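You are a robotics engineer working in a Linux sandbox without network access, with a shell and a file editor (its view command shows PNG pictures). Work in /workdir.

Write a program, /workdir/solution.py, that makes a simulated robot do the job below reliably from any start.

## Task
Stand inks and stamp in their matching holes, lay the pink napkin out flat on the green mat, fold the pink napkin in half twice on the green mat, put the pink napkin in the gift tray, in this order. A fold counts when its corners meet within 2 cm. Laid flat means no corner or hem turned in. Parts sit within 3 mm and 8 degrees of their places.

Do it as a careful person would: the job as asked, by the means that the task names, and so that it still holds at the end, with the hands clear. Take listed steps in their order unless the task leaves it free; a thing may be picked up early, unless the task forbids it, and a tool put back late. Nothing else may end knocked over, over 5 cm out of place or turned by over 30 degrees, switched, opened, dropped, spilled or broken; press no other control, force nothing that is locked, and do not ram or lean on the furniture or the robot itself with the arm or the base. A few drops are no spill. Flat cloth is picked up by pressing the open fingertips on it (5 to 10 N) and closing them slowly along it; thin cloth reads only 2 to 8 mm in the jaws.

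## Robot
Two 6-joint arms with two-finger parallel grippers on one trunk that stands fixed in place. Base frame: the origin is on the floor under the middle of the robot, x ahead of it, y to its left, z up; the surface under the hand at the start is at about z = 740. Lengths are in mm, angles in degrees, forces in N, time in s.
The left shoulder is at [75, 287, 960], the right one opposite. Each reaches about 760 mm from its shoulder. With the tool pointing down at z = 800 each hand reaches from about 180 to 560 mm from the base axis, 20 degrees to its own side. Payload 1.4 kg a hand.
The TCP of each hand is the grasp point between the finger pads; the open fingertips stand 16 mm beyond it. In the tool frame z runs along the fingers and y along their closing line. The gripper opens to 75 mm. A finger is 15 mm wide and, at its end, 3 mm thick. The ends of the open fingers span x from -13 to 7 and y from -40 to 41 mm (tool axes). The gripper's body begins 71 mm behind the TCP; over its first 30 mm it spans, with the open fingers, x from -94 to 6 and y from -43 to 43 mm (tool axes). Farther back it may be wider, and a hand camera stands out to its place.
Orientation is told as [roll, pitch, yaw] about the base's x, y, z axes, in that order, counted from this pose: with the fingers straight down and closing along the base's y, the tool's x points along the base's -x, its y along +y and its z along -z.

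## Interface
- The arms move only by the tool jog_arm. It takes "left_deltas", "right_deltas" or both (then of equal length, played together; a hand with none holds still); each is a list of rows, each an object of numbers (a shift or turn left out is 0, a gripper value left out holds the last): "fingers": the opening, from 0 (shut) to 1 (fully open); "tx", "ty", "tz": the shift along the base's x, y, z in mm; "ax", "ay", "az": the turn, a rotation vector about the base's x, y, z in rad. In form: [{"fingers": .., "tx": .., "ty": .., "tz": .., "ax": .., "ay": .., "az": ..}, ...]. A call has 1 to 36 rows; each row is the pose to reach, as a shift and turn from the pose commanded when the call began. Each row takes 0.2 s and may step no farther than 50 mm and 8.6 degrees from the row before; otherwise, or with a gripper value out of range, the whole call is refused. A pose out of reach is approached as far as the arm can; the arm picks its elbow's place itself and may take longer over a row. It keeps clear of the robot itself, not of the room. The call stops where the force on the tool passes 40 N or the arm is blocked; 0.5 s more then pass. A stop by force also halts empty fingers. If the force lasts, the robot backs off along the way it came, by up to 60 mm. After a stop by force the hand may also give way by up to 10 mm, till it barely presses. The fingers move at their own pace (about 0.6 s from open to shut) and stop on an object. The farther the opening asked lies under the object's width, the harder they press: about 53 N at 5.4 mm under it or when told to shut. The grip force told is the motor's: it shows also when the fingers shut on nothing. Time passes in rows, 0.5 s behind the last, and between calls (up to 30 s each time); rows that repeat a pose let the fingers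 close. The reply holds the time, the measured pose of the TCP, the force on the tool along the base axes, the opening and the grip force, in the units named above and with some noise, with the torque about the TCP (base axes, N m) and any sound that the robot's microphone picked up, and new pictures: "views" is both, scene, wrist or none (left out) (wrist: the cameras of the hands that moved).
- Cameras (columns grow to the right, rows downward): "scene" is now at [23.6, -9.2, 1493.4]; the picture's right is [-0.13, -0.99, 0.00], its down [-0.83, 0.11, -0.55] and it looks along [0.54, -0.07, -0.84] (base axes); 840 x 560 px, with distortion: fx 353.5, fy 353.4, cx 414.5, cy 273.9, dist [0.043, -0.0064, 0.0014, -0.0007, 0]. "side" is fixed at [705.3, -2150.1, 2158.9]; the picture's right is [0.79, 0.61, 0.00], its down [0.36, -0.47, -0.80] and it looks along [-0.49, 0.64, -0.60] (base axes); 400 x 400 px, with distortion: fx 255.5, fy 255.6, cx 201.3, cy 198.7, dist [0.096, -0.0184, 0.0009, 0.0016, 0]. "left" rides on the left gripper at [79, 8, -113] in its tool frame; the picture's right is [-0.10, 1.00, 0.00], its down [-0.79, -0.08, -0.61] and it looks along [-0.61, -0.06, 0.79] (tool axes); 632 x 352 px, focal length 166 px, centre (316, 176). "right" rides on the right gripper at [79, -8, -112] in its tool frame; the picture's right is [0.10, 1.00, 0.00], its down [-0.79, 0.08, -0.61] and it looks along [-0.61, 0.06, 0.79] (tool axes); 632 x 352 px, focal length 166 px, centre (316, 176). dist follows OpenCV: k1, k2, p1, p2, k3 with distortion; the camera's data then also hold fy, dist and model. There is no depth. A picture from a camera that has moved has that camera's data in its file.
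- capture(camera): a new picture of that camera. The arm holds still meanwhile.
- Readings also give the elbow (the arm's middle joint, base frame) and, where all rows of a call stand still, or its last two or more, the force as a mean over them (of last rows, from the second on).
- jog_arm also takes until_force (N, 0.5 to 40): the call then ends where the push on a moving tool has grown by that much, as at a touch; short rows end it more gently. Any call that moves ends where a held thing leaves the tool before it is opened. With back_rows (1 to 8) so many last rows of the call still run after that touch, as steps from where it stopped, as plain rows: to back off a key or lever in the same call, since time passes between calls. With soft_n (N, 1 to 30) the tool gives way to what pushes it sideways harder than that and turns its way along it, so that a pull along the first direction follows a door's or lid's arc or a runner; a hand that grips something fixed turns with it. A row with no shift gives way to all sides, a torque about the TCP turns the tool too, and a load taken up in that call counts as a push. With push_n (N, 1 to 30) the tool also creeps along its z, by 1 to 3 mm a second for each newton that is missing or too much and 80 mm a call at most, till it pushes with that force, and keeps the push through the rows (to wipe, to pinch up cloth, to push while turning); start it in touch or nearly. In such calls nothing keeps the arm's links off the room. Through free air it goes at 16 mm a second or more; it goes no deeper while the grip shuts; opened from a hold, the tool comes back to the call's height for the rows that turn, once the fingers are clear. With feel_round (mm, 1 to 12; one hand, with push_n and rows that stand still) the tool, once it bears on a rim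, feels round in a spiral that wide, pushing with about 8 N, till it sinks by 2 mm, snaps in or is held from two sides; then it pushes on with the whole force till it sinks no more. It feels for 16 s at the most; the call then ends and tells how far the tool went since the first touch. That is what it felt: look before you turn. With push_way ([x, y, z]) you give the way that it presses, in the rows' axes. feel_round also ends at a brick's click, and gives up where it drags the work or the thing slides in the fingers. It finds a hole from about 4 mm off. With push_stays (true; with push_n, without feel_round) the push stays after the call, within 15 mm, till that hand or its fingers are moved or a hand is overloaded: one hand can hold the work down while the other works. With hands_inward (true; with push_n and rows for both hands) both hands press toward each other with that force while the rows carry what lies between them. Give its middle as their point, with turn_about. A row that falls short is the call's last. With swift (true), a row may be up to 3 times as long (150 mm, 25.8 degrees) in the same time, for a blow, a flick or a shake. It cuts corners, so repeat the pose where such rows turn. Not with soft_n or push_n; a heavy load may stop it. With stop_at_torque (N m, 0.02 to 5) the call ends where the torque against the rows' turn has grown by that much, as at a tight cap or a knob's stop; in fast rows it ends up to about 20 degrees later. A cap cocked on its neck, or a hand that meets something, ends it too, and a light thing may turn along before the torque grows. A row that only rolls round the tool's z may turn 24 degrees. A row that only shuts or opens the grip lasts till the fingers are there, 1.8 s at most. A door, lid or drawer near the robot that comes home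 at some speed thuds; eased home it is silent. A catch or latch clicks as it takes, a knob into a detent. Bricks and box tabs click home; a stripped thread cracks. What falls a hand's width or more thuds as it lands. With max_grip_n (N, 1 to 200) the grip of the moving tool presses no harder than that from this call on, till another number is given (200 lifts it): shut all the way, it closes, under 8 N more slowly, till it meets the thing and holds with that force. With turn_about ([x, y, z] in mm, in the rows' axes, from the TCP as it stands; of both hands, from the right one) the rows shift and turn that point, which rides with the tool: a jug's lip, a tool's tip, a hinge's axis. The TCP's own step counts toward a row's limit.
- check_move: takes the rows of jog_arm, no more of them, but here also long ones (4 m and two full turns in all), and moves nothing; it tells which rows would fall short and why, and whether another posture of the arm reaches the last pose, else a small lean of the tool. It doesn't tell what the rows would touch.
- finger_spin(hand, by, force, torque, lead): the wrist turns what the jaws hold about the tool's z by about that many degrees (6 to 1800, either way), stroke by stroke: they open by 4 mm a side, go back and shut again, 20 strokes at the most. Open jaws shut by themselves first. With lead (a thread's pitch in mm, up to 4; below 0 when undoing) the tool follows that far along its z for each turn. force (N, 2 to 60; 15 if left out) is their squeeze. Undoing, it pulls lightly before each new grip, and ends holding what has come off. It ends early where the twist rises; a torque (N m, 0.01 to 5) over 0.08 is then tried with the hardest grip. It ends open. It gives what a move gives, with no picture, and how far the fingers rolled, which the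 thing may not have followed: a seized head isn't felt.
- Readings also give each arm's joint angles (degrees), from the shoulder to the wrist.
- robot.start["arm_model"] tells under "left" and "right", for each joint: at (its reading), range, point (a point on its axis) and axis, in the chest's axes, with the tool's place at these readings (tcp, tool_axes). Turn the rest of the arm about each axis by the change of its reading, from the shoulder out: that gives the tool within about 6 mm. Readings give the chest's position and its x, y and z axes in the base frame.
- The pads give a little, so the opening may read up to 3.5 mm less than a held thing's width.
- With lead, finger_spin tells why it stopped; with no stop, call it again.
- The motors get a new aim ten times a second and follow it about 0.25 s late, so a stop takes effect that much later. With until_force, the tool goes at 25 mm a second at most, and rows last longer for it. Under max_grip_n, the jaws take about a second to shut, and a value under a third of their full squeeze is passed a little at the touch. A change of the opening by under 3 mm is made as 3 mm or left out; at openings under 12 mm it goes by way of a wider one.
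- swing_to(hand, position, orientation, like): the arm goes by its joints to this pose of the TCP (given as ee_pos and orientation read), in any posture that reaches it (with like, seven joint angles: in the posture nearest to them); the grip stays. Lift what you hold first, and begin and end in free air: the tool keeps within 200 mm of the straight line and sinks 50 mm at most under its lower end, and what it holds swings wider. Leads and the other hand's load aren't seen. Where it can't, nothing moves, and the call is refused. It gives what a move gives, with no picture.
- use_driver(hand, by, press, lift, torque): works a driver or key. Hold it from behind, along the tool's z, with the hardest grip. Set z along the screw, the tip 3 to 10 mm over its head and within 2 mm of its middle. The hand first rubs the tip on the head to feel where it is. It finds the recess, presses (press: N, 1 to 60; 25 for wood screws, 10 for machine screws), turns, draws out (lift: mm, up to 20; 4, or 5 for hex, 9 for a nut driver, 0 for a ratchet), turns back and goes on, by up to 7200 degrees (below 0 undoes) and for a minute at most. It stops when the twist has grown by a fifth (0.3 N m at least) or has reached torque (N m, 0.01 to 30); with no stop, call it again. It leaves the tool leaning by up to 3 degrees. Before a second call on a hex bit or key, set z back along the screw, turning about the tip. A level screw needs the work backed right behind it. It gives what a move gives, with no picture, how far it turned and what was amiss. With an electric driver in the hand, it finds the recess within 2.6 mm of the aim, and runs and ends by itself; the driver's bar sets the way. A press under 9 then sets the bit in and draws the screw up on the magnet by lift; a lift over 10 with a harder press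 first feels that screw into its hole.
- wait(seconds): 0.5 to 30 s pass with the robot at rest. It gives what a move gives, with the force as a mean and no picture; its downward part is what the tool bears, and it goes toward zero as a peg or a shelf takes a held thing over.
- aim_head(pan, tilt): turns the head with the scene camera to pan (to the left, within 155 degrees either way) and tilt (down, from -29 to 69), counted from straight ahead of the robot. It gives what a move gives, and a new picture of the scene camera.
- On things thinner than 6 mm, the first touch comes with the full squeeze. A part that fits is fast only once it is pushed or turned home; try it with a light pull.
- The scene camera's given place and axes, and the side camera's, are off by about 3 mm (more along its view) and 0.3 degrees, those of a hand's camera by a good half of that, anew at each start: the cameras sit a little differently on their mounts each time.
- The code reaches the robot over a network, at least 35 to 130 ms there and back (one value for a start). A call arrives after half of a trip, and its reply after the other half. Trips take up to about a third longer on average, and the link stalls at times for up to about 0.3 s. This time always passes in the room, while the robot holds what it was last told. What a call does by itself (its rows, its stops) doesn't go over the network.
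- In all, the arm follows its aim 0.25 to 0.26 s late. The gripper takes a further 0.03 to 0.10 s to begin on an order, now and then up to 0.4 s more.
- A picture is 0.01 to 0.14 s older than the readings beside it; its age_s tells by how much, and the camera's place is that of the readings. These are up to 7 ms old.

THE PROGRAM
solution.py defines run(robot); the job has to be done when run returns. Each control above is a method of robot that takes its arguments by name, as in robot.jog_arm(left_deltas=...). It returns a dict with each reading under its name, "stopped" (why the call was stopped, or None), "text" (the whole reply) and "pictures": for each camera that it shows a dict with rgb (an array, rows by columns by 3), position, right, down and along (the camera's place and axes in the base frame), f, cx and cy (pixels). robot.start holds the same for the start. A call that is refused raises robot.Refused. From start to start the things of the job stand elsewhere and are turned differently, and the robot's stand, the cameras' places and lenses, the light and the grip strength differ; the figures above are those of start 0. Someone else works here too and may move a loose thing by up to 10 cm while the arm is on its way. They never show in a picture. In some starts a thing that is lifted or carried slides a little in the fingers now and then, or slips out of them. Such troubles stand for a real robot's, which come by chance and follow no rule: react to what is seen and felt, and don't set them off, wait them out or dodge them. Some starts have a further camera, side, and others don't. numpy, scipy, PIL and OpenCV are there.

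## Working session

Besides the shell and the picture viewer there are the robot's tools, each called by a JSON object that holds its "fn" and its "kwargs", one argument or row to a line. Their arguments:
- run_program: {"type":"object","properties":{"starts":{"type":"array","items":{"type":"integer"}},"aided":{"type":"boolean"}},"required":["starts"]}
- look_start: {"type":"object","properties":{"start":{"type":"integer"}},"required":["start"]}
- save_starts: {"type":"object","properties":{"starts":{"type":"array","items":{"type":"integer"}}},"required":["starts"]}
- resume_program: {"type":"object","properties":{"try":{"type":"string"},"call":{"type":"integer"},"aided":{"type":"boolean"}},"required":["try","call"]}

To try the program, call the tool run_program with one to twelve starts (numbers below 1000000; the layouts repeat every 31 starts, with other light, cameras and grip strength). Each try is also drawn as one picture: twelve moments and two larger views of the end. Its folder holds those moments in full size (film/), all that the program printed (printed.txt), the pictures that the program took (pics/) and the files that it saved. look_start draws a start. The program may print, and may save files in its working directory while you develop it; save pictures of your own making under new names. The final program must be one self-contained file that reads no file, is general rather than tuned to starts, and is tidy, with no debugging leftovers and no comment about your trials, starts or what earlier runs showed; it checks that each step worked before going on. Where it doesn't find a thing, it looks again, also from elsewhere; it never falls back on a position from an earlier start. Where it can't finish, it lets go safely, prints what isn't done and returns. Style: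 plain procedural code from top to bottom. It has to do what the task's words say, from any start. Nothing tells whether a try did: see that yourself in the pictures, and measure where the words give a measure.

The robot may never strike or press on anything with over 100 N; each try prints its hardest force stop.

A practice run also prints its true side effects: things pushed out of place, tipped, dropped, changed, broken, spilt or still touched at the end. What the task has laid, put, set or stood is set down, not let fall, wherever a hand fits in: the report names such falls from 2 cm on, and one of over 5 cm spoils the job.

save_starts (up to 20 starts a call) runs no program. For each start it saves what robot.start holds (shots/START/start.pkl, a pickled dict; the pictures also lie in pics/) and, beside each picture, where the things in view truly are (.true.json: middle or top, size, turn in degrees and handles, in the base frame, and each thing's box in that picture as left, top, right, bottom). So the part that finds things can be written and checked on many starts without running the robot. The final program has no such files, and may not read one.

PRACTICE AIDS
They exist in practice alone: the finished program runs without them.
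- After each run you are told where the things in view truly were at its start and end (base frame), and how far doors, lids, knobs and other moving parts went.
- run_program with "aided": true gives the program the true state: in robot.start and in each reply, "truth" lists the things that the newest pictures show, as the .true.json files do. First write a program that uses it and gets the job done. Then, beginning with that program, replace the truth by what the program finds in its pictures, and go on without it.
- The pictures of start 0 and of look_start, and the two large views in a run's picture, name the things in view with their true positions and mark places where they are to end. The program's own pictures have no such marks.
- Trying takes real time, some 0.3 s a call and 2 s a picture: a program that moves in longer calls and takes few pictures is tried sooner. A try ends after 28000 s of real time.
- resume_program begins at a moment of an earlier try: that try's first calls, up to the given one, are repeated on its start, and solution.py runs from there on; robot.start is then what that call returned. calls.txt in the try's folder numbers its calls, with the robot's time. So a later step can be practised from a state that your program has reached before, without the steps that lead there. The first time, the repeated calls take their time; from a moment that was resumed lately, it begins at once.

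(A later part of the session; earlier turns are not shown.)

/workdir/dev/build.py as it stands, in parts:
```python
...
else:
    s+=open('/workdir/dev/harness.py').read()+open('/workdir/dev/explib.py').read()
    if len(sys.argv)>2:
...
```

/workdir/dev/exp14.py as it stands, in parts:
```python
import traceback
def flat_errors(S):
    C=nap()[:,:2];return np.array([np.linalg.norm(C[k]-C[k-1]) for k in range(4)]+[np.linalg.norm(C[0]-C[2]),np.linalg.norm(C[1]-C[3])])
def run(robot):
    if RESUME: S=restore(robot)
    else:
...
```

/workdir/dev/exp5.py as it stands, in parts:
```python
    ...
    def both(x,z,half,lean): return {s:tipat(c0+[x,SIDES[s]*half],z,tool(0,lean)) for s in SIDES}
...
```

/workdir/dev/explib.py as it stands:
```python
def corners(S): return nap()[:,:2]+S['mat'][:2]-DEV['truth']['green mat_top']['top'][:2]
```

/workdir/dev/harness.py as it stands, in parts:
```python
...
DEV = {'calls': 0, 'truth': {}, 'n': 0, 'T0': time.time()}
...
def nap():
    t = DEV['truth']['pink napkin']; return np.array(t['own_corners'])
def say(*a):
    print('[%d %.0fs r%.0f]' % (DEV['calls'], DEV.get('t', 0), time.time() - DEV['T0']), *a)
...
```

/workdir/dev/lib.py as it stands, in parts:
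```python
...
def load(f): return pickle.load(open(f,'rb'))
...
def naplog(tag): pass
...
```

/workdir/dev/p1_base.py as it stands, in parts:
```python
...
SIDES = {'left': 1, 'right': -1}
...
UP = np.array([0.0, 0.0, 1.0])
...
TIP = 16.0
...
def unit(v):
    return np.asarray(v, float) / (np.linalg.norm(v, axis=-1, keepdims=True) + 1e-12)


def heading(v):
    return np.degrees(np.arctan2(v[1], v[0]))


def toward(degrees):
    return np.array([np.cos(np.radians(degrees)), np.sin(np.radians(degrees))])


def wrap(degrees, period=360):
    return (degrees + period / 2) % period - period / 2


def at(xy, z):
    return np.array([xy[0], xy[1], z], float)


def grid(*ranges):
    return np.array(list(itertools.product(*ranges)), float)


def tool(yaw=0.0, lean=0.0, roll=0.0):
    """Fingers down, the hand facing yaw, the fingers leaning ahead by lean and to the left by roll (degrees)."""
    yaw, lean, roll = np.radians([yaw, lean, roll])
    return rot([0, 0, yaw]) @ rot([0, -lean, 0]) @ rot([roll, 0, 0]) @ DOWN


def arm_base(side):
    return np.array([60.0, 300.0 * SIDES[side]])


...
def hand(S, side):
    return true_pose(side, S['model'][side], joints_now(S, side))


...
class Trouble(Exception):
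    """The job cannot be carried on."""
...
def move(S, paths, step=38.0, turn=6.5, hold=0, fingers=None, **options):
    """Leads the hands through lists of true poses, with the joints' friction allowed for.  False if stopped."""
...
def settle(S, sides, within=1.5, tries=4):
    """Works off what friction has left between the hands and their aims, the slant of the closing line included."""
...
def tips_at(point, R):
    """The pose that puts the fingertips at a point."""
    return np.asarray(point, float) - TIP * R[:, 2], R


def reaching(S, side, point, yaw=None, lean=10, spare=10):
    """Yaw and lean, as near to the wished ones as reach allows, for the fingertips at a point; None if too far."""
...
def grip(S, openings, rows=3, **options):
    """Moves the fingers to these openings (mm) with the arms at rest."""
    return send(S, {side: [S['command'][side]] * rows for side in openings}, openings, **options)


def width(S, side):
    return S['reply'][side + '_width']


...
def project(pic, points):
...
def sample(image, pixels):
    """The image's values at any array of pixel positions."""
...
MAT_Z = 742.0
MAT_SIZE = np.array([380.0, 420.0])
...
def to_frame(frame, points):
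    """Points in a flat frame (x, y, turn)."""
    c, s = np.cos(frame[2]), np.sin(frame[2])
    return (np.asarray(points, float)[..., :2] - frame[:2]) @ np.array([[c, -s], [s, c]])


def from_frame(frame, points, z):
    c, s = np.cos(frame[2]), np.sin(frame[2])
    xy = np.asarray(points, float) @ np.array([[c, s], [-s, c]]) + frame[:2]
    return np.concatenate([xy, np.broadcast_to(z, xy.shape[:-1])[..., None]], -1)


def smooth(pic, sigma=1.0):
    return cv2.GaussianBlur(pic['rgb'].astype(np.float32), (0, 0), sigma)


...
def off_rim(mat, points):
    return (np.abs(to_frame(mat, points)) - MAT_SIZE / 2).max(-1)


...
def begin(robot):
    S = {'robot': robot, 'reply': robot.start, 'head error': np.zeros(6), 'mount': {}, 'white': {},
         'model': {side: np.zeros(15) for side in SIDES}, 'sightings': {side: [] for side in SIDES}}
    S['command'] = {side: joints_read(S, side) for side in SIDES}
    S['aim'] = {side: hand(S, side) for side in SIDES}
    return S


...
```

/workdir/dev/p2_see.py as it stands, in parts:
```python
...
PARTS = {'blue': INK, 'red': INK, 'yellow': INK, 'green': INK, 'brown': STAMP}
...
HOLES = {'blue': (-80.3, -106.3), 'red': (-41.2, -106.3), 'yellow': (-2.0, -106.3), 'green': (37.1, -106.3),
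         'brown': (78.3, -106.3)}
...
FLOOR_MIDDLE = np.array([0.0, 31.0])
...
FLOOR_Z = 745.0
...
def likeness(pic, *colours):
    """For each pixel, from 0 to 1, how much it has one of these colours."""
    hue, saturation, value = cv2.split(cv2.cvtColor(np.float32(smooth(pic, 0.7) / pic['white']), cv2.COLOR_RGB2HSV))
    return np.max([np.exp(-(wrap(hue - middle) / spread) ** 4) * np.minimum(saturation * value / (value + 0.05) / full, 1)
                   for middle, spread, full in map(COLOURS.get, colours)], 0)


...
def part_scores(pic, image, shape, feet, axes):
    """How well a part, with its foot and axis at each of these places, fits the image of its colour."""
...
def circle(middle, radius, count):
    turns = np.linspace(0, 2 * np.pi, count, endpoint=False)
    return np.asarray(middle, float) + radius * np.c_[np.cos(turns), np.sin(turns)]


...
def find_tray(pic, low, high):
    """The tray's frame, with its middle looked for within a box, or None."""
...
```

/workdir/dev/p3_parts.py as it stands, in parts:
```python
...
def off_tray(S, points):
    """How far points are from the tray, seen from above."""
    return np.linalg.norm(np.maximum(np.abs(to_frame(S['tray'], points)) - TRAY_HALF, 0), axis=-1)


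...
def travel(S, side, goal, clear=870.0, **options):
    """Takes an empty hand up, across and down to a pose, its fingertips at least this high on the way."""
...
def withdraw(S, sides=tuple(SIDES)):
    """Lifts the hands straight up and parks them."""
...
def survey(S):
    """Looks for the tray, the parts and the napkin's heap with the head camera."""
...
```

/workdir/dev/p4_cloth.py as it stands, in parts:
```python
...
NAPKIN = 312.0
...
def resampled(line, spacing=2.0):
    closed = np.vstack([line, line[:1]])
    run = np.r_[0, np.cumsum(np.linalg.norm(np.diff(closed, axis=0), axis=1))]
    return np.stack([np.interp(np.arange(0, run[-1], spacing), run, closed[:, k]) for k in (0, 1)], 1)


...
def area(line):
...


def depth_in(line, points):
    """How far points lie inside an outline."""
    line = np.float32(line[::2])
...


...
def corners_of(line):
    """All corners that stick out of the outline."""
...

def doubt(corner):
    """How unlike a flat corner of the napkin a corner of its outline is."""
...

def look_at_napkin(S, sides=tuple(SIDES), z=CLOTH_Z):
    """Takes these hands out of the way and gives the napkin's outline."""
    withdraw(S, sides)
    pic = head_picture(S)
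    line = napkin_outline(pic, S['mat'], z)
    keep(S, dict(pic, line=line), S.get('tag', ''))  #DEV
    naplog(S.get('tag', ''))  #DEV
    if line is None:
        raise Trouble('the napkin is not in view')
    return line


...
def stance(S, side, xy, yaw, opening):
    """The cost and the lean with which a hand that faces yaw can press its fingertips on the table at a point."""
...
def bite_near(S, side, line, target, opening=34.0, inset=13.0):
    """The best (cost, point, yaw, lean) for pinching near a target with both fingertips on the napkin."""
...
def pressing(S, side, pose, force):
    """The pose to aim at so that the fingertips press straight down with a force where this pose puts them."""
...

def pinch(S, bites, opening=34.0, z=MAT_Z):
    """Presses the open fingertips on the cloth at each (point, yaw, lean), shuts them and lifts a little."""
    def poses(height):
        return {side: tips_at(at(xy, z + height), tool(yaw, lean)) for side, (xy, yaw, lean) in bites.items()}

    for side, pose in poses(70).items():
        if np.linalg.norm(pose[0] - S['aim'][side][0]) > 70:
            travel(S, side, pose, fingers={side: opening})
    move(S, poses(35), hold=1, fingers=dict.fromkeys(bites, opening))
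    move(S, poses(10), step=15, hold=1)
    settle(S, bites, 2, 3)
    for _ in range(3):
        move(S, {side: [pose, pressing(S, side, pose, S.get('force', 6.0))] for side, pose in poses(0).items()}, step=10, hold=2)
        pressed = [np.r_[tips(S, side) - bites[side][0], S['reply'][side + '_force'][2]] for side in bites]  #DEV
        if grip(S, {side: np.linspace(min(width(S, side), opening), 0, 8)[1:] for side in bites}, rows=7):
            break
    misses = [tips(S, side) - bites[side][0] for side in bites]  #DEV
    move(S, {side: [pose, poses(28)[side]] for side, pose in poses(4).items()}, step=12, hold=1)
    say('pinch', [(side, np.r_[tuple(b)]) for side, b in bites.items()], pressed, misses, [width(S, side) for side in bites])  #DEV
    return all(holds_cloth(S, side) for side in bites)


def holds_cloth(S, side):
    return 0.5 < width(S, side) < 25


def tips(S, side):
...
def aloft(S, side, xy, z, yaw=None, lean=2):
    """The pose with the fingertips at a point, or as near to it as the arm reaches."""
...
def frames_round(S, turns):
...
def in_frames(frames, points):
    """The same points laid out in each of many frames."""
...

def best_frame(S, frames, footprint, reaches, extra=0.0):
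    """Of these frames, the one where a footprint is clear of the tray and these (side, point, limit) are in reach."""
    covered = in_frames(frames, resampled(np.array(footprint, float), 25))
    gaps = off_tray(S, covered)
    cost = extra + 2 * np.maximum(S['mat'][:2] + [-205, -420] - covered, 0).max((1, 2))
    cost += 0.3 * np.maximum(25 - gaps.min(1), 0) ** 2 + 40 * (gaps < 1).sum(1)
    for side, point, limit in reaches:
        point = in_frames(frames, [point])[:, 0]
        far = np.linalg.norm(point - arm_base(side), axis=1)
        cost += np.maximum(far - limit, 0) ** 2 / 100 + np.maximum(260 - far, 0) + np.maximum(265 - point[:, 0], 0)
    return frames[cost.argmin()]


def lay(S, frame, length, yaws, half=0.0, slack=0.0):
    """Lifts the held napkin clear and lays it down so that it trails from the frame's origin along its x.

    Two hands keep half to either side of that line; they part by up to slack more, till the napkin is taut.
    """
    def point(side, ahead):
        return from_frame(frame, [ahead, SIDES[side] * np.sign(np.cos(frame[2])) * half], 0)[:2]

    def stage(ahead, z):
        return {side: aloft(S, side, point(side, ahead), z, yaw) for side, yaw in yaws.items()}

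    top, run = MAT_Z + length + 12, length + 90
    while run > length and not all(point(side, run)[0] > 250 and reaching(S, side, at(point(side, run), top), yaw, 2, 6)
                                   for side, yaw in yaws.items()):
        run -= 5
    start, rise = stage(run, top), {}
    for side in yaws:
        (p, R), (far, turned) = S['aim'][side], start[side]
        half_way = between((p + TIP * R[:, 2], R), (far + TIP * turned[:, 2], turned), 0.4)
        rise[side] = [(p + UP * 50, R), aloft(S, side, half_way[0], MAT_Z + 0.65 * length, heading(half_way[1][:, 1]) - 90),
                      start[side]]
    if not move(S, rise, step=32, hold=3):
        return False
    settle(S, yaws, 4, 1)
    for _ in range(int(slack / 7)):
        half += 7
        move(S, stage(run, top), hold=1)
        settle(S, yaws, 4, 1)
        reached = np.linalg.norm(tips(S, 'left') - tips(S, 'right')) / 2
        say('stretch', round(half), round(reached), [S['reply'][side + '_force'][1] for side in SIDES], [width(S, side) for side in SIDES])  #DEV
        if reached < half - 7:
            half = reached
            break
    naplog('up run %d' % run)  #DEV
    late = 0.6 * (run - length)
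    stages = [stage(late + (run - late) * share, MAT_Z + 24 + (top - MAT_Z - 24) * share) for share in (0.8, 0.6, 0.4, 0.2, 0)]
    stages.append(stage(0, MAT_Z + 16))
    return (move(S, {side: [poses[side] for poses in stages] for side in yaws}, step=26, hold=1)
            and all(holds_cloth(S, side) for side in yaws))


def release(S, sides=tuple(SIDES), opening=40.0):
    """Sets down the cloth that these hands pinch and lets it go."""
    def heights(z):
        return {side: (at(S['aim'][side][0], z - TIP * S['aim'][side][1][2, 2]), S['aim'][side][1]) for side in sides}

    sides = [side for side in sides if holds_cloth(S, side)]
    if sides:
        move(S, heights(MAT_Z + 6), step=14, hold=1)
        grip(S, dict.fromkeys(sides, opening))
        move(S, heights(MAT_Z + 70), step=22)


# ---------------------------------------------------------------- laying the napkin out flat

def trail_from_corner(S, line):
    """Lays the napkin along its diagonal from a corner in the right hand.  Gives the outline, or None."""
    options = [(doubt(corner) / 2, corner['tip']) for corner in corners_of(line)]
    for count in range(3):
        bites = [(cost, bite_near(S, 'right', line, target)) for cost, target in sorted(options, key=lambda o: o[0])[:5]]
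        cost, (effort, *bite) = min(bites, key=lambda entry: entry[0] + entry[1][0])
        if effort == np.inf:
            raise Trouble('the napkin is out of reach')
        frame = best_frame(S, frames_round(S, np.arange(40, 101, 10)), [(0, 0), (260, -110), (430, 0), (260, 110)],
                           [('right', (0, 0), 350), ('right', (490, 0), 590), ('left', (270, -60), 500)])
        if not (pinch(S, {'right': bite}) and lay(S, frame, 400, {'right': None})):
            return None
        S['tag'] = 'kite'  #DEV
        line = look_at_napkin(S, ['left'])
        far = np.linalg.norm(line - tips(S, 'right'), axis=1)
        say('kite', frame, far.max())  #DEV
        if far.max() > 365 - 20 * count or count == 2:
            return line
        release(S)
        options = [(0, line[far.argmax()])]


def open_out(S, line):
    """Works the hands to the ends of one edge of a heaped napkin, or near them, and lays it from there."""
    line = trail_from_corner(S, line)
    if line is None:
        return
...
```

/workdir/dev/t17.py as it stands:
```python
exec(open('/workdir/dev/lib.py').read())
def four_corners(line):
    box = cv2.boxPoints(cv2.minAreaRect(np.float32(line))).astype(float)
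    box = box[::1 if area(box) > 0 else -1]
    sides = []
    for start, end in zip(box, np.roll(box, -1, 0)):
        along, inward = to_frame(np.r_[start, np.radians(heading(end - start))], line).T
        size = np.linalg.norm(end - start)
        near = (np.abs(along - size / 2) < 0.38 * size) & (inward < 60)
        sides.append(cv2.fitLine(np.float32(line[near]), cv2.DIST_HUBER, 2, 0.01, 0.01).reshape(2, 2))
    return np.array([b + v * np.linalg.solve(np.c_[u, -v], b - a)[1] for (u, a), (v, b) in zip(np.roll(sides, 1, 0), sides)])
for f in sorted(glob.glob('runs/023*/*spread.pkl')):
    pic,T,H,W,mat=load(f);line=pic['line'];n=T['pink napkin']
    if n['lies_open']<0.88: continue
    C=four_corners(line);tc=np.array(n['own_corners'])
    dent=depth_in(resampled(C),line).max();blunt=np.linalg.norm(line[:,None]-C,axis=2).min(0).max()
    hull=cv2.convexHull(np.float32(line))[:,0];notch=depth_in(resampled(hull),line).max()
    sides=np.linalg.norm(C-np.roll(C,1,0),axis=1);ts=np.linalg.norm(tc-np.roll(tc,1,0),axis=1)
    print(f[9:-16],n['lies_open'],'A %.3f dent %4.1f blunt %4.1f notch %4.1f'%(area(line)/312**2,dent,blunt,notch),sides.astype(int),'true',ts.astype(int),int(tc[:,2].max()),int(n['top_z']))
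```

```bash
cd /workdir && python3 - <<'E'
s=open('dev/p4_cloth.py').read()
i=s.index('def release(S');head=s[:i]
head=head.replace('''def look_at_napkin(''','''def four_corners(line):
    """Where the four straight sides that fit an outline meet, anticlockwise from the far right."""
    box = cv2.boxPoints(cv2.minAreaRect(np.float32(line))).astype(float)
    box = box[np.argsort([(heading(corner - box.mean(0)) + 90) % 360 for corner in box])]
    sides = []
    for start, end in zip(box, np.roll(box, -1, 0)):
        along, inward = to_frame(np.r_[start, np.radians(heading(end - start))], line).T
        size, breadth = np.linalg.norm(end - start), inward.max()
        near = line[(np.abs(along - size / 2) < 0.38 * size) & (inward < breadth / 4)]
        sides.append(cv2.fitLine(np.float32(near if len(near) > 5 else [start, end]), cv2.DIST_HUBER, 2, 0.01, 0.01).reshape(2, 2))
    return np.array([b + v * np.linalg.solve(np.c_[u, -v], b - a)[1] for (u, a), (v, b) in zip(np.roll(sides, 1, 0), sides)])


def frame_of(corners):
    ahead = unit(corners[0] + corners[1] - corners[2] - corners[3])
    left = unit(corners[1] + corners[2] - corners[0] - corners[3])
    return np.r_[corners.mean(0), np.radians(heading(ahead + [left[1], -left[0]]))]


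def roughness(line):
    """By how many mm the worst corner, hem or side of an outline falls short of the flat napkin's."""
    corners = four_corners(line)
    dent = depth_in(resampled(corners), line).max()
    blunt = np.linalg.norm(line[:, None] - corners, axis=2).min(0).max()
    notch = depth_in(resampled(cv2.convexHull(np.float32(line))[:, 0]), line).max()
    short = NAPKIN - np.linalg.norm(corners - np.roll(corners, 1, 0), axis=1).min()
    return max(dent, 0.7 * blunt, notch, 0.7 * short, NAPKIN - area(line) / NAPKIN)


def look_at_napkin(''')
head=head.replace('''def pinch(S, bites, opening=34.0, z=MAT_Z):
    """Presses the open fingertips on the cloth at each (point, yaw, lean), shuts them and lifts a little."""
    def poses(height):
        return {side: tips_at(at(xy, z + height), tool(yaw, lean)) for side, (xy, yaw, lean) in bites.items()}

    for side, pose in poses(70).items():
        if np.linalg.norm(pose[0] - S['aim'][side][0]) > 70:
            travel(S, side, pose, fingers={side: opening})
    move(S, poses(35), hold=1, fingers=dict.fromkeys(bites, opening))
    move(S, poses(10), step=15, hold=1)
    settle(S, bites, 2, 3)
    for _ in range(3):
        move(S, {side: [pose, pressing(S, side, pose, S.get('force', 6.0))] for side, pose in poses(0).items()}, step=10, hold=2)
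        pressed = [np.r_[tips(S, side) - bites[side][0], S['reply'][side + '_force'][2]] for side in bites]  #DEV
        if grip(S, {side: np.linspace(min(width(S, side), opening), 0, 8)[1:] for side in bites}, rows=7):
            break
    misses = [tips(S, side) - bites[side][0] for side in bites]  #DEV
    move(S, {side: [pose, poses(28)[side]] for side, pose in poses(4).items()}, step=12, hold=1)
''','''def over(bites, height):
    """The poses that have the fingertips at a height over the mat at each (point, yaw, lean)."""
    return {side: tips_at(at(xy, MAT_Z + height), tool(yaw, lean)) for side, (xy, yaw, lean) in bites.items()}


def come_down(S, bites, opening):
    """Brings the open fingertips to just above the cloth.  False if they did not get there."""
    for side, pose in over(bites, 70).items():
        if np.linalg.norm(pose[0] - S['aim'][side][0]) > 70 and not travel(S, side, pose, fingers={side: opening}):
            return False
    if not (move(S, over(bites, 35), hold=1, fingers=dict.fromkeys(bites, opening)) and move(S, over(bites, 10), step=15, hold=1)):
        return False
    settle(S, bites, 2, 3)
    return True


def press(S, bites, force):
    return move(S, {side: [pose, pressing(S, side, pose, force)] for side, pose in over(bites, 0).items()}, step=10, hold=2)


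def pinch(S, bites, opening=34.0):
    """Presses the open fingertips on the cloth at each (point, yaw, lean), shuts them and lifts a little."""
    if not come_down(S, bites, opening):
        return False
    for _ in range(3):
        press(S, bites, 6.0)
        pressed = [np.r_[tips(S, side) - bites[side][0], S['reply'][side + '_force'][2]] for side in bites]  #DEV
        if grip(S, {side: np.linspace(min(width(S, side), opening), 0, 8)[1:] for side in bites}, rows=7):
            break
    misses = [tips(S, side) - bites[side][0] for side in bites]  #DEV
    move(S, {side: [pose, over(bites, 28)[side]] for side, pose in over(bites, 4).items()}, step=12, hold=1)
''')
head=head.replace("return 0.5 < width(S, side) < 25","return 0.9 < width(S, side) < 22")
head=head.replace('''    while run > length and not all(point(side, run)[0] > 250 and reaching(S, side, at(point(side, run), top), yaw, 2, 6)
                                   for side, yaw in yaws.items()):''','''    while run > length and not all(point(side, run)[0] > max(250, S['mat'][0] - 200)
                                   and reaching(S, side, at(point(side, run), top), yaw, 2, 6) for side, yaw in yaws.items()):''')
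head=head.replace("def lay(S, frame, length, yaws, half=0.0, slack=0.0):","def lay(S, frame, length, yaws, half=0.0, slack=0.0, drag=90.0):").replace("top, run = MAT_Z + length + 12, length + 90","top, run = MAT_Z + length + 12, length + drag")
head=head.replace('''        say('stretch', round(half), round(reached), [S['reply'][side + '_force'][1] for side in SIDES], [width(S, side) for side in SIDES])  #DEV
''','').replace("    naplog('up run %d' % run)  #DEV\n","    naplog('up run %d half %d' % (run, half))  #DEV\n")
head=head.replace('''def best_frame(S, frames, footprint, reaches, extra=0.0):
    """Of these frames, the one where a footprint is clear of the tray and these (side, point, limit) are in reach."""
    covered = in_frames(frames, resampled(np.array(footprint, float), 25))
    gaps = off_tray(S, covered)
    cost = extra + 2 * np.maximum(S['mat'][:2] + [-205, -420] - covered, 0).max((1, 2))
''','''def oblong(back, front, half):
    return np.array([(back, -half), (front, -half), (front, half), (back, half)], float)


def best_frame(S, frames, footprint, reaches, on_mat=0.0, extra=0.0):
    """Of these frames, the one where a footprint is clear of the tray and these (side, point, limit) are in reach."""
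    covered = in_frames(frames, resampled(np.array(footprint, float), 25))
    gaps = off_tray(S, covered)
    cost = extra + 2 * np.maximum(S['mat'][:2] + [-205, -420] - covered, 0).max((1, 2))
    cost += on_mat * np.maximum(np.abs(to_frame(S['mat'], in_frames(frames, footprint))) - MAT_SIZE / 2 + 25, 0).max(1).sum(1)
''')
tail='''def release(S, sides=tuple(SIDES), opening=40.0):
    """Lets go of the napkin on the table.  What still hangs from a hand is first brought down over the mat."""
    def heights(z):
        return {side: (at(S['aim'][side][0], z - TIP * S['aim'][side][1][2, 2]), S['aim'][side][1]) for side in sides}

    empty = [side for side in sides if width(S, side) > 22]
    withdraw(S, empty)
    sides = [side for side in sides if side not in empty]
    if any(hand(S, side)[0][2] > MAT_Z + 75 for side in sides):
        spots = {side: S['mat'][:2] + [-30, -80 + 100 * SIDES[side] * (len(sides) - 1)] for side in sides}
        move(S, {side: [aloft(S, side, spot, z) for z in (max(S['aim'][side][0][2], 900), 800)] for side, spot in spots.items()}, step=28)
    if sides:
        move(S, heights(MAT_Z + 6), step=14, hold=1)
        grip(S, dict.fromkeys(sides, opening))
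        move(S, heights(MAT_Z + 70), step=22)


# ---------------------------------------------------------------- laying the napkin out flat

def trail_from_corner(S, line):
    """Lays the napkin along its diagonal from a corner in the right hand.  Gives the outline, or None."""
    options = [(doubt(corner) / 2, corner['tip']) for corner in corners_of(line)]
    for count in range(2):
        bites = [(cost + 15 * S['dice'].random(), bite_near(S, 'right', line, target))
                 for cost, target in sorted(options, key=lambda option: option[0])[:5]]
        cost, (effort, *bite) = min(bites, key=lambda entry: entry[0] + entry[1][0])
        if effort == np.inf:
            return None
        frame = best_frame(S, frames_round(S, np.arange(40, 101, 10)), [(0, 0), (260, -130), (430, 0), (260, 150)],
                           [('right', (0, 0), 350), ('right', (490, 0), 590), ('left', (270, -60), 500)])
        if not (pinch(S, {'right': bite}) and lay(S, frame, 400, {'right': None})):
            return None
        S['tag'] = 'kite'  #DEV
        line = look_at_napkin(S, ['left'])
        far = np.linalg.norm(line - tips(S, 'right'), axis=1)
        say('kite', frame, far.max())  #DEV
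        if far.max() > 330 or count:
            return line
        release(S)
        options = [(0, line[far.argmax()])]


def open_out(S, line):
    """Keeps one corner in the right hand while the left hand works its way to the next, laying the napkin from both."""
    line, dropped = trail_from_corner(S, line), None
    for _ in range(3):
        if line is None or not holds_cloth(S, 'right'):
            return
        held, options = tips(S, 'right'), []
        axis = np.r_[held, np.radians(heading(line[np.linalg.norm(line - held, axis=1).argmax()] - held))]
        for corner in corners_of(line):
            ahead, aside = to_frame(axis, line[corner['index']])
            if ahead > 100 and abs(aside) > 25 and (dropped is None or np.linalg.norm(corner['tip'] - dropped) > 110):
                effort, *bite = bite_near(S, 'left', line, corner['tip'])
                cost = effort + abs(np.hypot(ahead, aside) - 285) / 2 + doubt(corner) / 4 - min(abs(aside), 100) / 4
                options.append((cost, bite))
                say('shoulder', line[corner['index']], round(ahead), round(aside), round(corner['angle']), round(min(effort, 999)), round(min(cost, 999)))  #DEV
        cost, bite = min(options, key=lambda option: option[0], default=(np.inf, None))
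        if cost == np.inf:
            return
        if pinch(S, {'left': bite}):
            frame = best_frame(S, frames_round(S, [180]), [(0, -160), (300, -210), (320, 150), (0, 160)],
                               [('left', (0, -140), 600), ('right', (0, 140), 600), ('left', (370, -140), 520)])
            half = np.linalg.norm(tips(S, 'left') - tips(S, 'right')) / 2
            say('lay', frame, half)  #DEV
            if not lay(S, frame, 290, dict.fromkeys(SIDES, 0), min(half, 140) - 10, 70):
                return
            dropped = tips(S, 'left')
        release(S, ['left'])
        S['tag'] = 'chord'  #DEV
        line = look_at_napkin(S, ['left'])
        if area(line) > 0.75 * NAPKIN ** 2 or best_edge(line)[0] < 45:
            return


def best_edge(line):
    """The (doubt, left corner, right corner) of the near or far edge of the napkin that lies most open."""
    best = (np.inf, None, None)
    for first, second in itertools.permutations(corners_of(line), 2):
        chord = second['tip'] - first['tip']
        stretch = np.roll(line, -first['index'], 0)[:(second['index'] - first['index']) % len(line)]
        bulge = np.abs((stretch - first['tip']) @ unit([chord[1], -chord[0]])).max()
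        cost = doubt(first) + doubt(second) + abs(np.linalg.norm(chord) - NAPKIN) + 2 * max(bulge - 5, 0)
        if abs(chord[1]) > 0.7 * np.linalg.norm(chord) and cost < best[0]:
            best = (cost, second['tip'], first['tip']) if chord[1] > 0 else (cost, first['tip'], second['tip'])
    return best


def flat_place(S, way):
    """The frame for the flat napkin, toward the mat's far (1) or near (-1) edge."""
    frames = grid([S['mat'][0] + 24 * way], S['mat'][1] + np.arange(-130, 60, 4), np.radians([-6, -3, 0, 3, 6]))
    return best_frame(S, frames, oblong(-157, 157, 157), [(side, (0, 135 * sign), 450) for side, sign in SIDES.items()],
                      4.0, 200 * np.abs(frames[:, 2]))


def spread(S, line, left, right):
    """Takes the napkin by two neighbouring corners and lays it out on the mat."""
    opening, inset = 36.0, 14.0
    along = unit(left - right)
    ahead = np.array([along[1], -along[0]])
    way = np.sign((line.mean(0) - left) @ ahead)
    bites = {}
    for side, corner in (('left', left), ('right', right)):
        spot = corner + (way * inset - 2) * ahead - SIDES[side] * (opening / 2 + inset + 1) * along
        for _ in range(15):
            if depth_in(line, spot + 2 * ahead + np.outer([-1, 1], along) * opening / 2).min() > inset - 2:
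                break
            spot = spot + 2 * (way * ahead - SIDES[side] * along)
        effort, lean = stance(S, side, spot, heading(ahead), opening)
        if effort > 60:
            return False
        bites[side] = spot, heading(ahead), lean
    half = np.linalg.norm(bites['left'][0] - bites['right'][0]) / 2
    place = flat_place(S, -way)
    start = from_frame(place, [way * (inset - NAPKIN / 2), 0], 0)
    frame = np.r_[np.clip(start[0], 270, 660), start[1], place[2] + np.radians(90 - 90 * way)]
    yaw = np.degrees(place[2])
    say('spread', way, frame, half)  #DEV
    if not (pinch(S, bites, opening) and lay(S, frame, NAPKIN - inset, dict.fromkeys(SIDES, yaw), half)):
        return True

    def poses(out, z, force=0):
        spots = {side: from_frame(frame, [0, sign * way * (half + out)], 0) for side, sign in SIDES.items()}
        return {side: pressing(S, side, aloft(S, side, spot, MAT_Z + z, yaw), force) for side, spot in spots.items()}

    move(S, poses(-4, 0, 2), step=8, hold=1)
    move(S, poses(20, 0, 2), step=4.4, fingers=dict.fromkeys(SIDES, np.linspace(0, opening + 4, 7)[1:]), hold=2)
    move(S, poses(20, 60), step=20)
    return True


def pull_smooth(S, line):
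    """Presses on the two leading corners and slides the napkin along the mat, which draws it smooth."""
    corners = four_corners(line)
    now = frame_of(corners)
    way = 1 if now[0] < S['mat'][0] else -1
    goal = flat_place(S, way)
    P = S.get('P', {})  #DEV
    bites, ends = {}, {}
    for side, sign in SIDES.items():
        spot = to_frame(now, corners[{(1, -1): 0, (1, 1): 1, (-1, 1): 2, (-1, -1): 3}[way, sign]]) - [way * 30, sign * 38]
        start, end = from_frame(now, spot, 0)[:2], from_frame(goal, spot + [0, sign * P.get('part', 8)], 0)[:2]
        options = []
        for yaw in -sign * np.array([0, 25, 50, 75]):
            (cost, lean), (later, leaned) = stance(S, side, start, yaw, 24), stance(S, side, end, yaw, 24)
            options.append((cost + later + abs(yaw) / 10, yaw, lean, leaned))
        cost, yaw, lean, leaned = min(options, key=lambda option: option[0])
        if cost > 100:
            return False
        bites[side], ends[side] = (start, yaw, lean), (end, yaw, leaned)
    say('pull', way, now, goal, bites, P)  #DEV
    force = P.get('force', 4.0)  #DEV
    if come_down(S, bites, 24) and press(S, bites, force):
        move(S, {side: pressing(S, side, pose, force) for side, pose in over(ends, 0).items()}, step=8, hold=2)
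        say('pulled', [np.r_[tips(S, side) - ends[side][0], S['reply'][side + '_force'][2]] for side in SIDES])  #DEV
        lifted = {side: hand(S, side) for side in SIDES}
        move(S, {side: [(p + UP * 3, R), (p + UP * 50, R)] for side, (p, R) in lifted.items()}, step=18)
    return True


def middle_bites(S, line):
    """Bites for both hands, facing each other, at the ends of the flat napkin's middle line; None if out of reach."""
    corners = four_corners(line)
    ends = {'left': (corners[1] + corners[2]) / 2, 'right': (corners[0] + corners[3]) / 2}
    bites = {}
    for side, sign in SIDES.items():
        inward = sign * unit(ends['right'] - ends['left'])
        spot = ends[side] + 20 * inward
        effort, lean = stance(S, side, spot, heading(inward), 34)
        if effort > 30:
            return None
        bites[side] = spot, heading(inward), lean
    return bites


def lay_flat(S):
    """Works on the napkin till it lies flat on the mat, ready for folding.  Gives its outline."""
    pulls = spreads = 0
    for count in range(45):
        line = look_at_napkin(S)
        opened = area(line) > 0.8 * NAPKIN ** 2
        rough = roughness(line) if opened else np.inf
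        edge = best_edge(line)
        say('RESULT', S['tag'], flat_errors(S), 'edge', round(min(edge[0], 999)), 'area %.3f rough %.1f' % (area(line) / 312 ** 2, rough))  #DEV
        if rough < 6.5 + count / 15 and off_rim(S['mat'], line).max() < 0 and middle_bites(S, line):
            return line
        S['P'] = dict(part=S['dice'].choice([4, 12]).item(), force=S['dice'].choice([2.5, 5.0]).item())  #DEV
        if rough < 32 and pulls < 3 and np.linalg.norm(line.mean(0) - flat_place(S, 0)[:2]) < 90 and pull_smooth(S, line):
            pulls += 1
            S['tag'] = 'pull'  #DEV
        elif edge[0] < (200 if opened else 70) and spreads < 5 and spread(S, line, *edge[1:]):
            pulls, spreads = 0, spreads + 1
            S['tag'] = 'spread'  #DEV
        else:
            open_out(S, line)
            pulls, spreads = 3, 0
            S['tag'] = 'open'  #DEV
        release(S)
    raise Trouble('the napkin does not come to lie flat')
'''
open('dev/p4_cloth.py','w').write(head+tail)
open('dev/p5_fold.py','w').write('''

# ---------------------------------------------------------------- folding the napkin and putting it in the tray

def fold_once(S, line):
    """Lifts the flat napkin along its middle line and lays it down doubled."""
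    bites = middle_bites(S, line)
    half = np.linalg.norm(bites['left'][0] - bites['right'][0]) / 2
    frames = frames_round(S, [180])
    frame = best_frame(S, frames, oblong(0, 165, 160), [('left', (0, -half), 490), ('right', (0, half), 490), ('left', (230, -half), 600)], 4.0)
    say('fold once', frame, half)  #DEV
    F = S['F']  #DEV
    return pinch(S, bites) and lay(S, frame, NAPKIN / 2, {side: -90 * sign for side, sign in SIDES.items()}, half + F['taut'])


def fold_again(S, line):
    """Lifts the doubled napkin by its middle and lays it down in four layers."""
    now = frame_of(four_corners(line))
    F = S['F']  #DEV
    options = [(*stance(S, side, now[:2], np.degrees(now[2]), F['opening']), side) for side in SIDES]
    _, lean, side = min(options, key=lambda option: option[0])
    frames = frames_round(S, [-90])
    frame = best_frame(S, frames, oblong(-20, 180, 100), [(side, (0, 0), 470), (side, (245, 0), 540), ('left', (0, 0), 420)], 4.0)
    say('fold again', side, frame)  #DEV
    return pinch(S, {side: (now[:2], np.degrees(now[2]), lean)}, F['opening']) and lay(S, frame, NAPKIN / 2, {side: 0})


def put_in_tray(S, line):
    """Lifts the folded napkin by its last fold and lays it on the tray's floor."""
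    corners = four_corners(line)
    F = S['F']  #DEV
    fold, yaw = (corners[1] + corners[2]) / 2, heading(corners[1] - corners[2])
    spot = fold + F['inset'] * toward(yaw - 90)
    yaw -= F['turn']
    bite = spot, yaw, stance(S, 'left', spot, yaw, 34)[1]
    options = []
    for turn in S['tray'][2] + np.radians([0, 90, 180, 270]):
        middle = from_frame(S['tray'], FLOOR_MIDDLE, 0)[:2]
        frame = np.r_[middle - (84 - F['inset'] / 2) * toward(np.degrees(turn)), turn]
        for flip in (0, 180):
            facing = wrap(np.degrees(turn) + 90 - F['turn'] + flip)
            cost = stance(dict(S, tray=S['tray'] + [0, 2000, 0]), 'left', frame[:2], facing, 30)[0]
            cost += 0.2 * abs(wrap(facing - heading(frame[:2] - arm_base('left')))) + 100 * (np.cos(turn - S['tray'][2] - np.pi / 2) > 0.7)
            options.append((cost, frame, facing))
    cost, frame, facing = min(options, key=lambda option: option[0])
    say('into tray', cost, frame, facing, np.degrees(frame[2] - S['tray'][2]).round())  #DEV
    if not pinch(S, {'left': bite}):
        return False
    move(S, {'left': aloft(S, 'left', spot, 985, yaw)}, step=28)
    move(S, {'left': aloft(S, 'left', from_frame(frame, [150, 0], 0), 985, facing)}, step=28)
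    return lay(S, frame, NAPKIN / 2 + 6, {'left': facing}, drag=F['drag'])
''')
s=open('dev/p4_cloth.py').read()
s=s.replace('''        rise[side] = [(p + UP * 50, R), aloft(S, side, half_way[0], MAT_Z + 0.65 * length, heading(half_way[1][:, 1]) - 90),
                      start[side]]
''','''        rise[side] = [(p + UP * 50, R), aloft(S, side, half_way[0], MAT_Z + max(0.65 * length, 150), heading(half_way[1][:, 1]) - 90),
                      start[side]][0 if p[2] < top else 2:]
''')
open('dev/p4_cloth.py','w').write(s)
s=open('dev/p1_base.py').read()
s=s.replace("'mount': {}, 'white': {},\n","'mount': {}, 'white': {}, 'dice': np.random.default_rng(0),\n")
open('dev/p1_base.py','w').write(s)
open('dev/explib.py','a').write('''
import traceback
def flat_errors(S):
    C=nap()[:,:2];return np.array([np.linalg.norm(C[k]-C[k-1]) for k in range(4)]+[np.linalg.norm(C[0]-C[2]),np.linalg.norm(C[1]-C[3])]).astype(int)
''')
E
grep -n "dice" dev/p1_base.py
```

```text
565:    S = {'robot': robot, 'reply': robot.start, 'head error': np.zeros(6), 'mount': {}, 'white': {}, 'dice': np.random.default_rng(0),
```

```bash
cd /workdir && cat > dev/t19.py <<'E'
exec(open('/workdir/dev/lib.py').read())
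NAMES = dict(blue='blue ink bottle', red='red ink bottle', yellow='yellow ink bottle', green='green ink bottle', brown='snowflake stamp')
res={c:([],[]) for c in PARTS}
for f in sorted(glob.glob('runs/023_start0/*survey.pkl')+glob.glob('runs/023_start1?/*survey.pkl')+glob.glob('runs/017*/*survey.pkl')+glob.glob('runs/023_start4/p0*survey.pkl')+glob.glob('runs/02[12]*/*survey.pkl')):
    pic,T,H,W,mat=load(f)
    if pic.get('white') is None: continue
    tray=find_tray(pic,mat[:2]+[-200,120],mat[:2]+[250,500])
    if tray is None: print('no tray',f);continue
    for c in PARTS:
        hole=from_frame(tray,HOLES[c],FLOOR_Z);t=T.get(NAMES[c])
        inn=t is not None and np.linalg.norm(np.array(t['centre'][:2])-hole[:2])<12
        near=hole+grid(np.arange(-3,3.1,1),np.arange(-3,3.1,1),[0])
        im=likeness(pic,c)
        cap=near[:,None]+np.c_[np.vstack([circle((0,0),5,8),[[0,0]]]),np.full(9,52)]
        v=smooth(pic,0.7)/pic['white']
        res[c][int(inn)].append((part_scores(pic,im,PARTS[c],near,np.tile(UP,(len(near),1))).max(),sample(im,project(pic,cap)).min(1).max(),sample(v.max(2),project(pic,cap[24])).mean()))
for c in PARTS:
    for k in (0,1):
        a=np.array(res[c][k]);print(c,k,len(a),' '.join('%.2f..%.2f'%(x.min(),x.max()) for x in a.T))
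E
python3 dev/t19.py
```

```text
blue 0 46 0.01..0.13 0.00..0.34 0.31..1.14
blue 1 24 0.53..0.61 1.00..1.00 0.59..0.80
red 0 49 0.03..0.16 0.00..0.27 0.71..1.06
red 1 21 0.49..0.59 1.00..1.00 0.59..0.78
yellow 0 45 0.03..0.15 0.00..0.42 0.78..1.06
yellow 1 25 0.43..0.54 1.00..1.00 0.80..1.04
green 0 43 0.01..0.09 0.00..0.09 0.58..1.05
green 1 27 0.50..0.60 0.99..1.00 0.41..0.62
brown 0 41 0.08..0.20 0.00..0.63 0.41..0.97
brown 1 29 0.33..0.55 0.03..0.34 0.69..0.91
```

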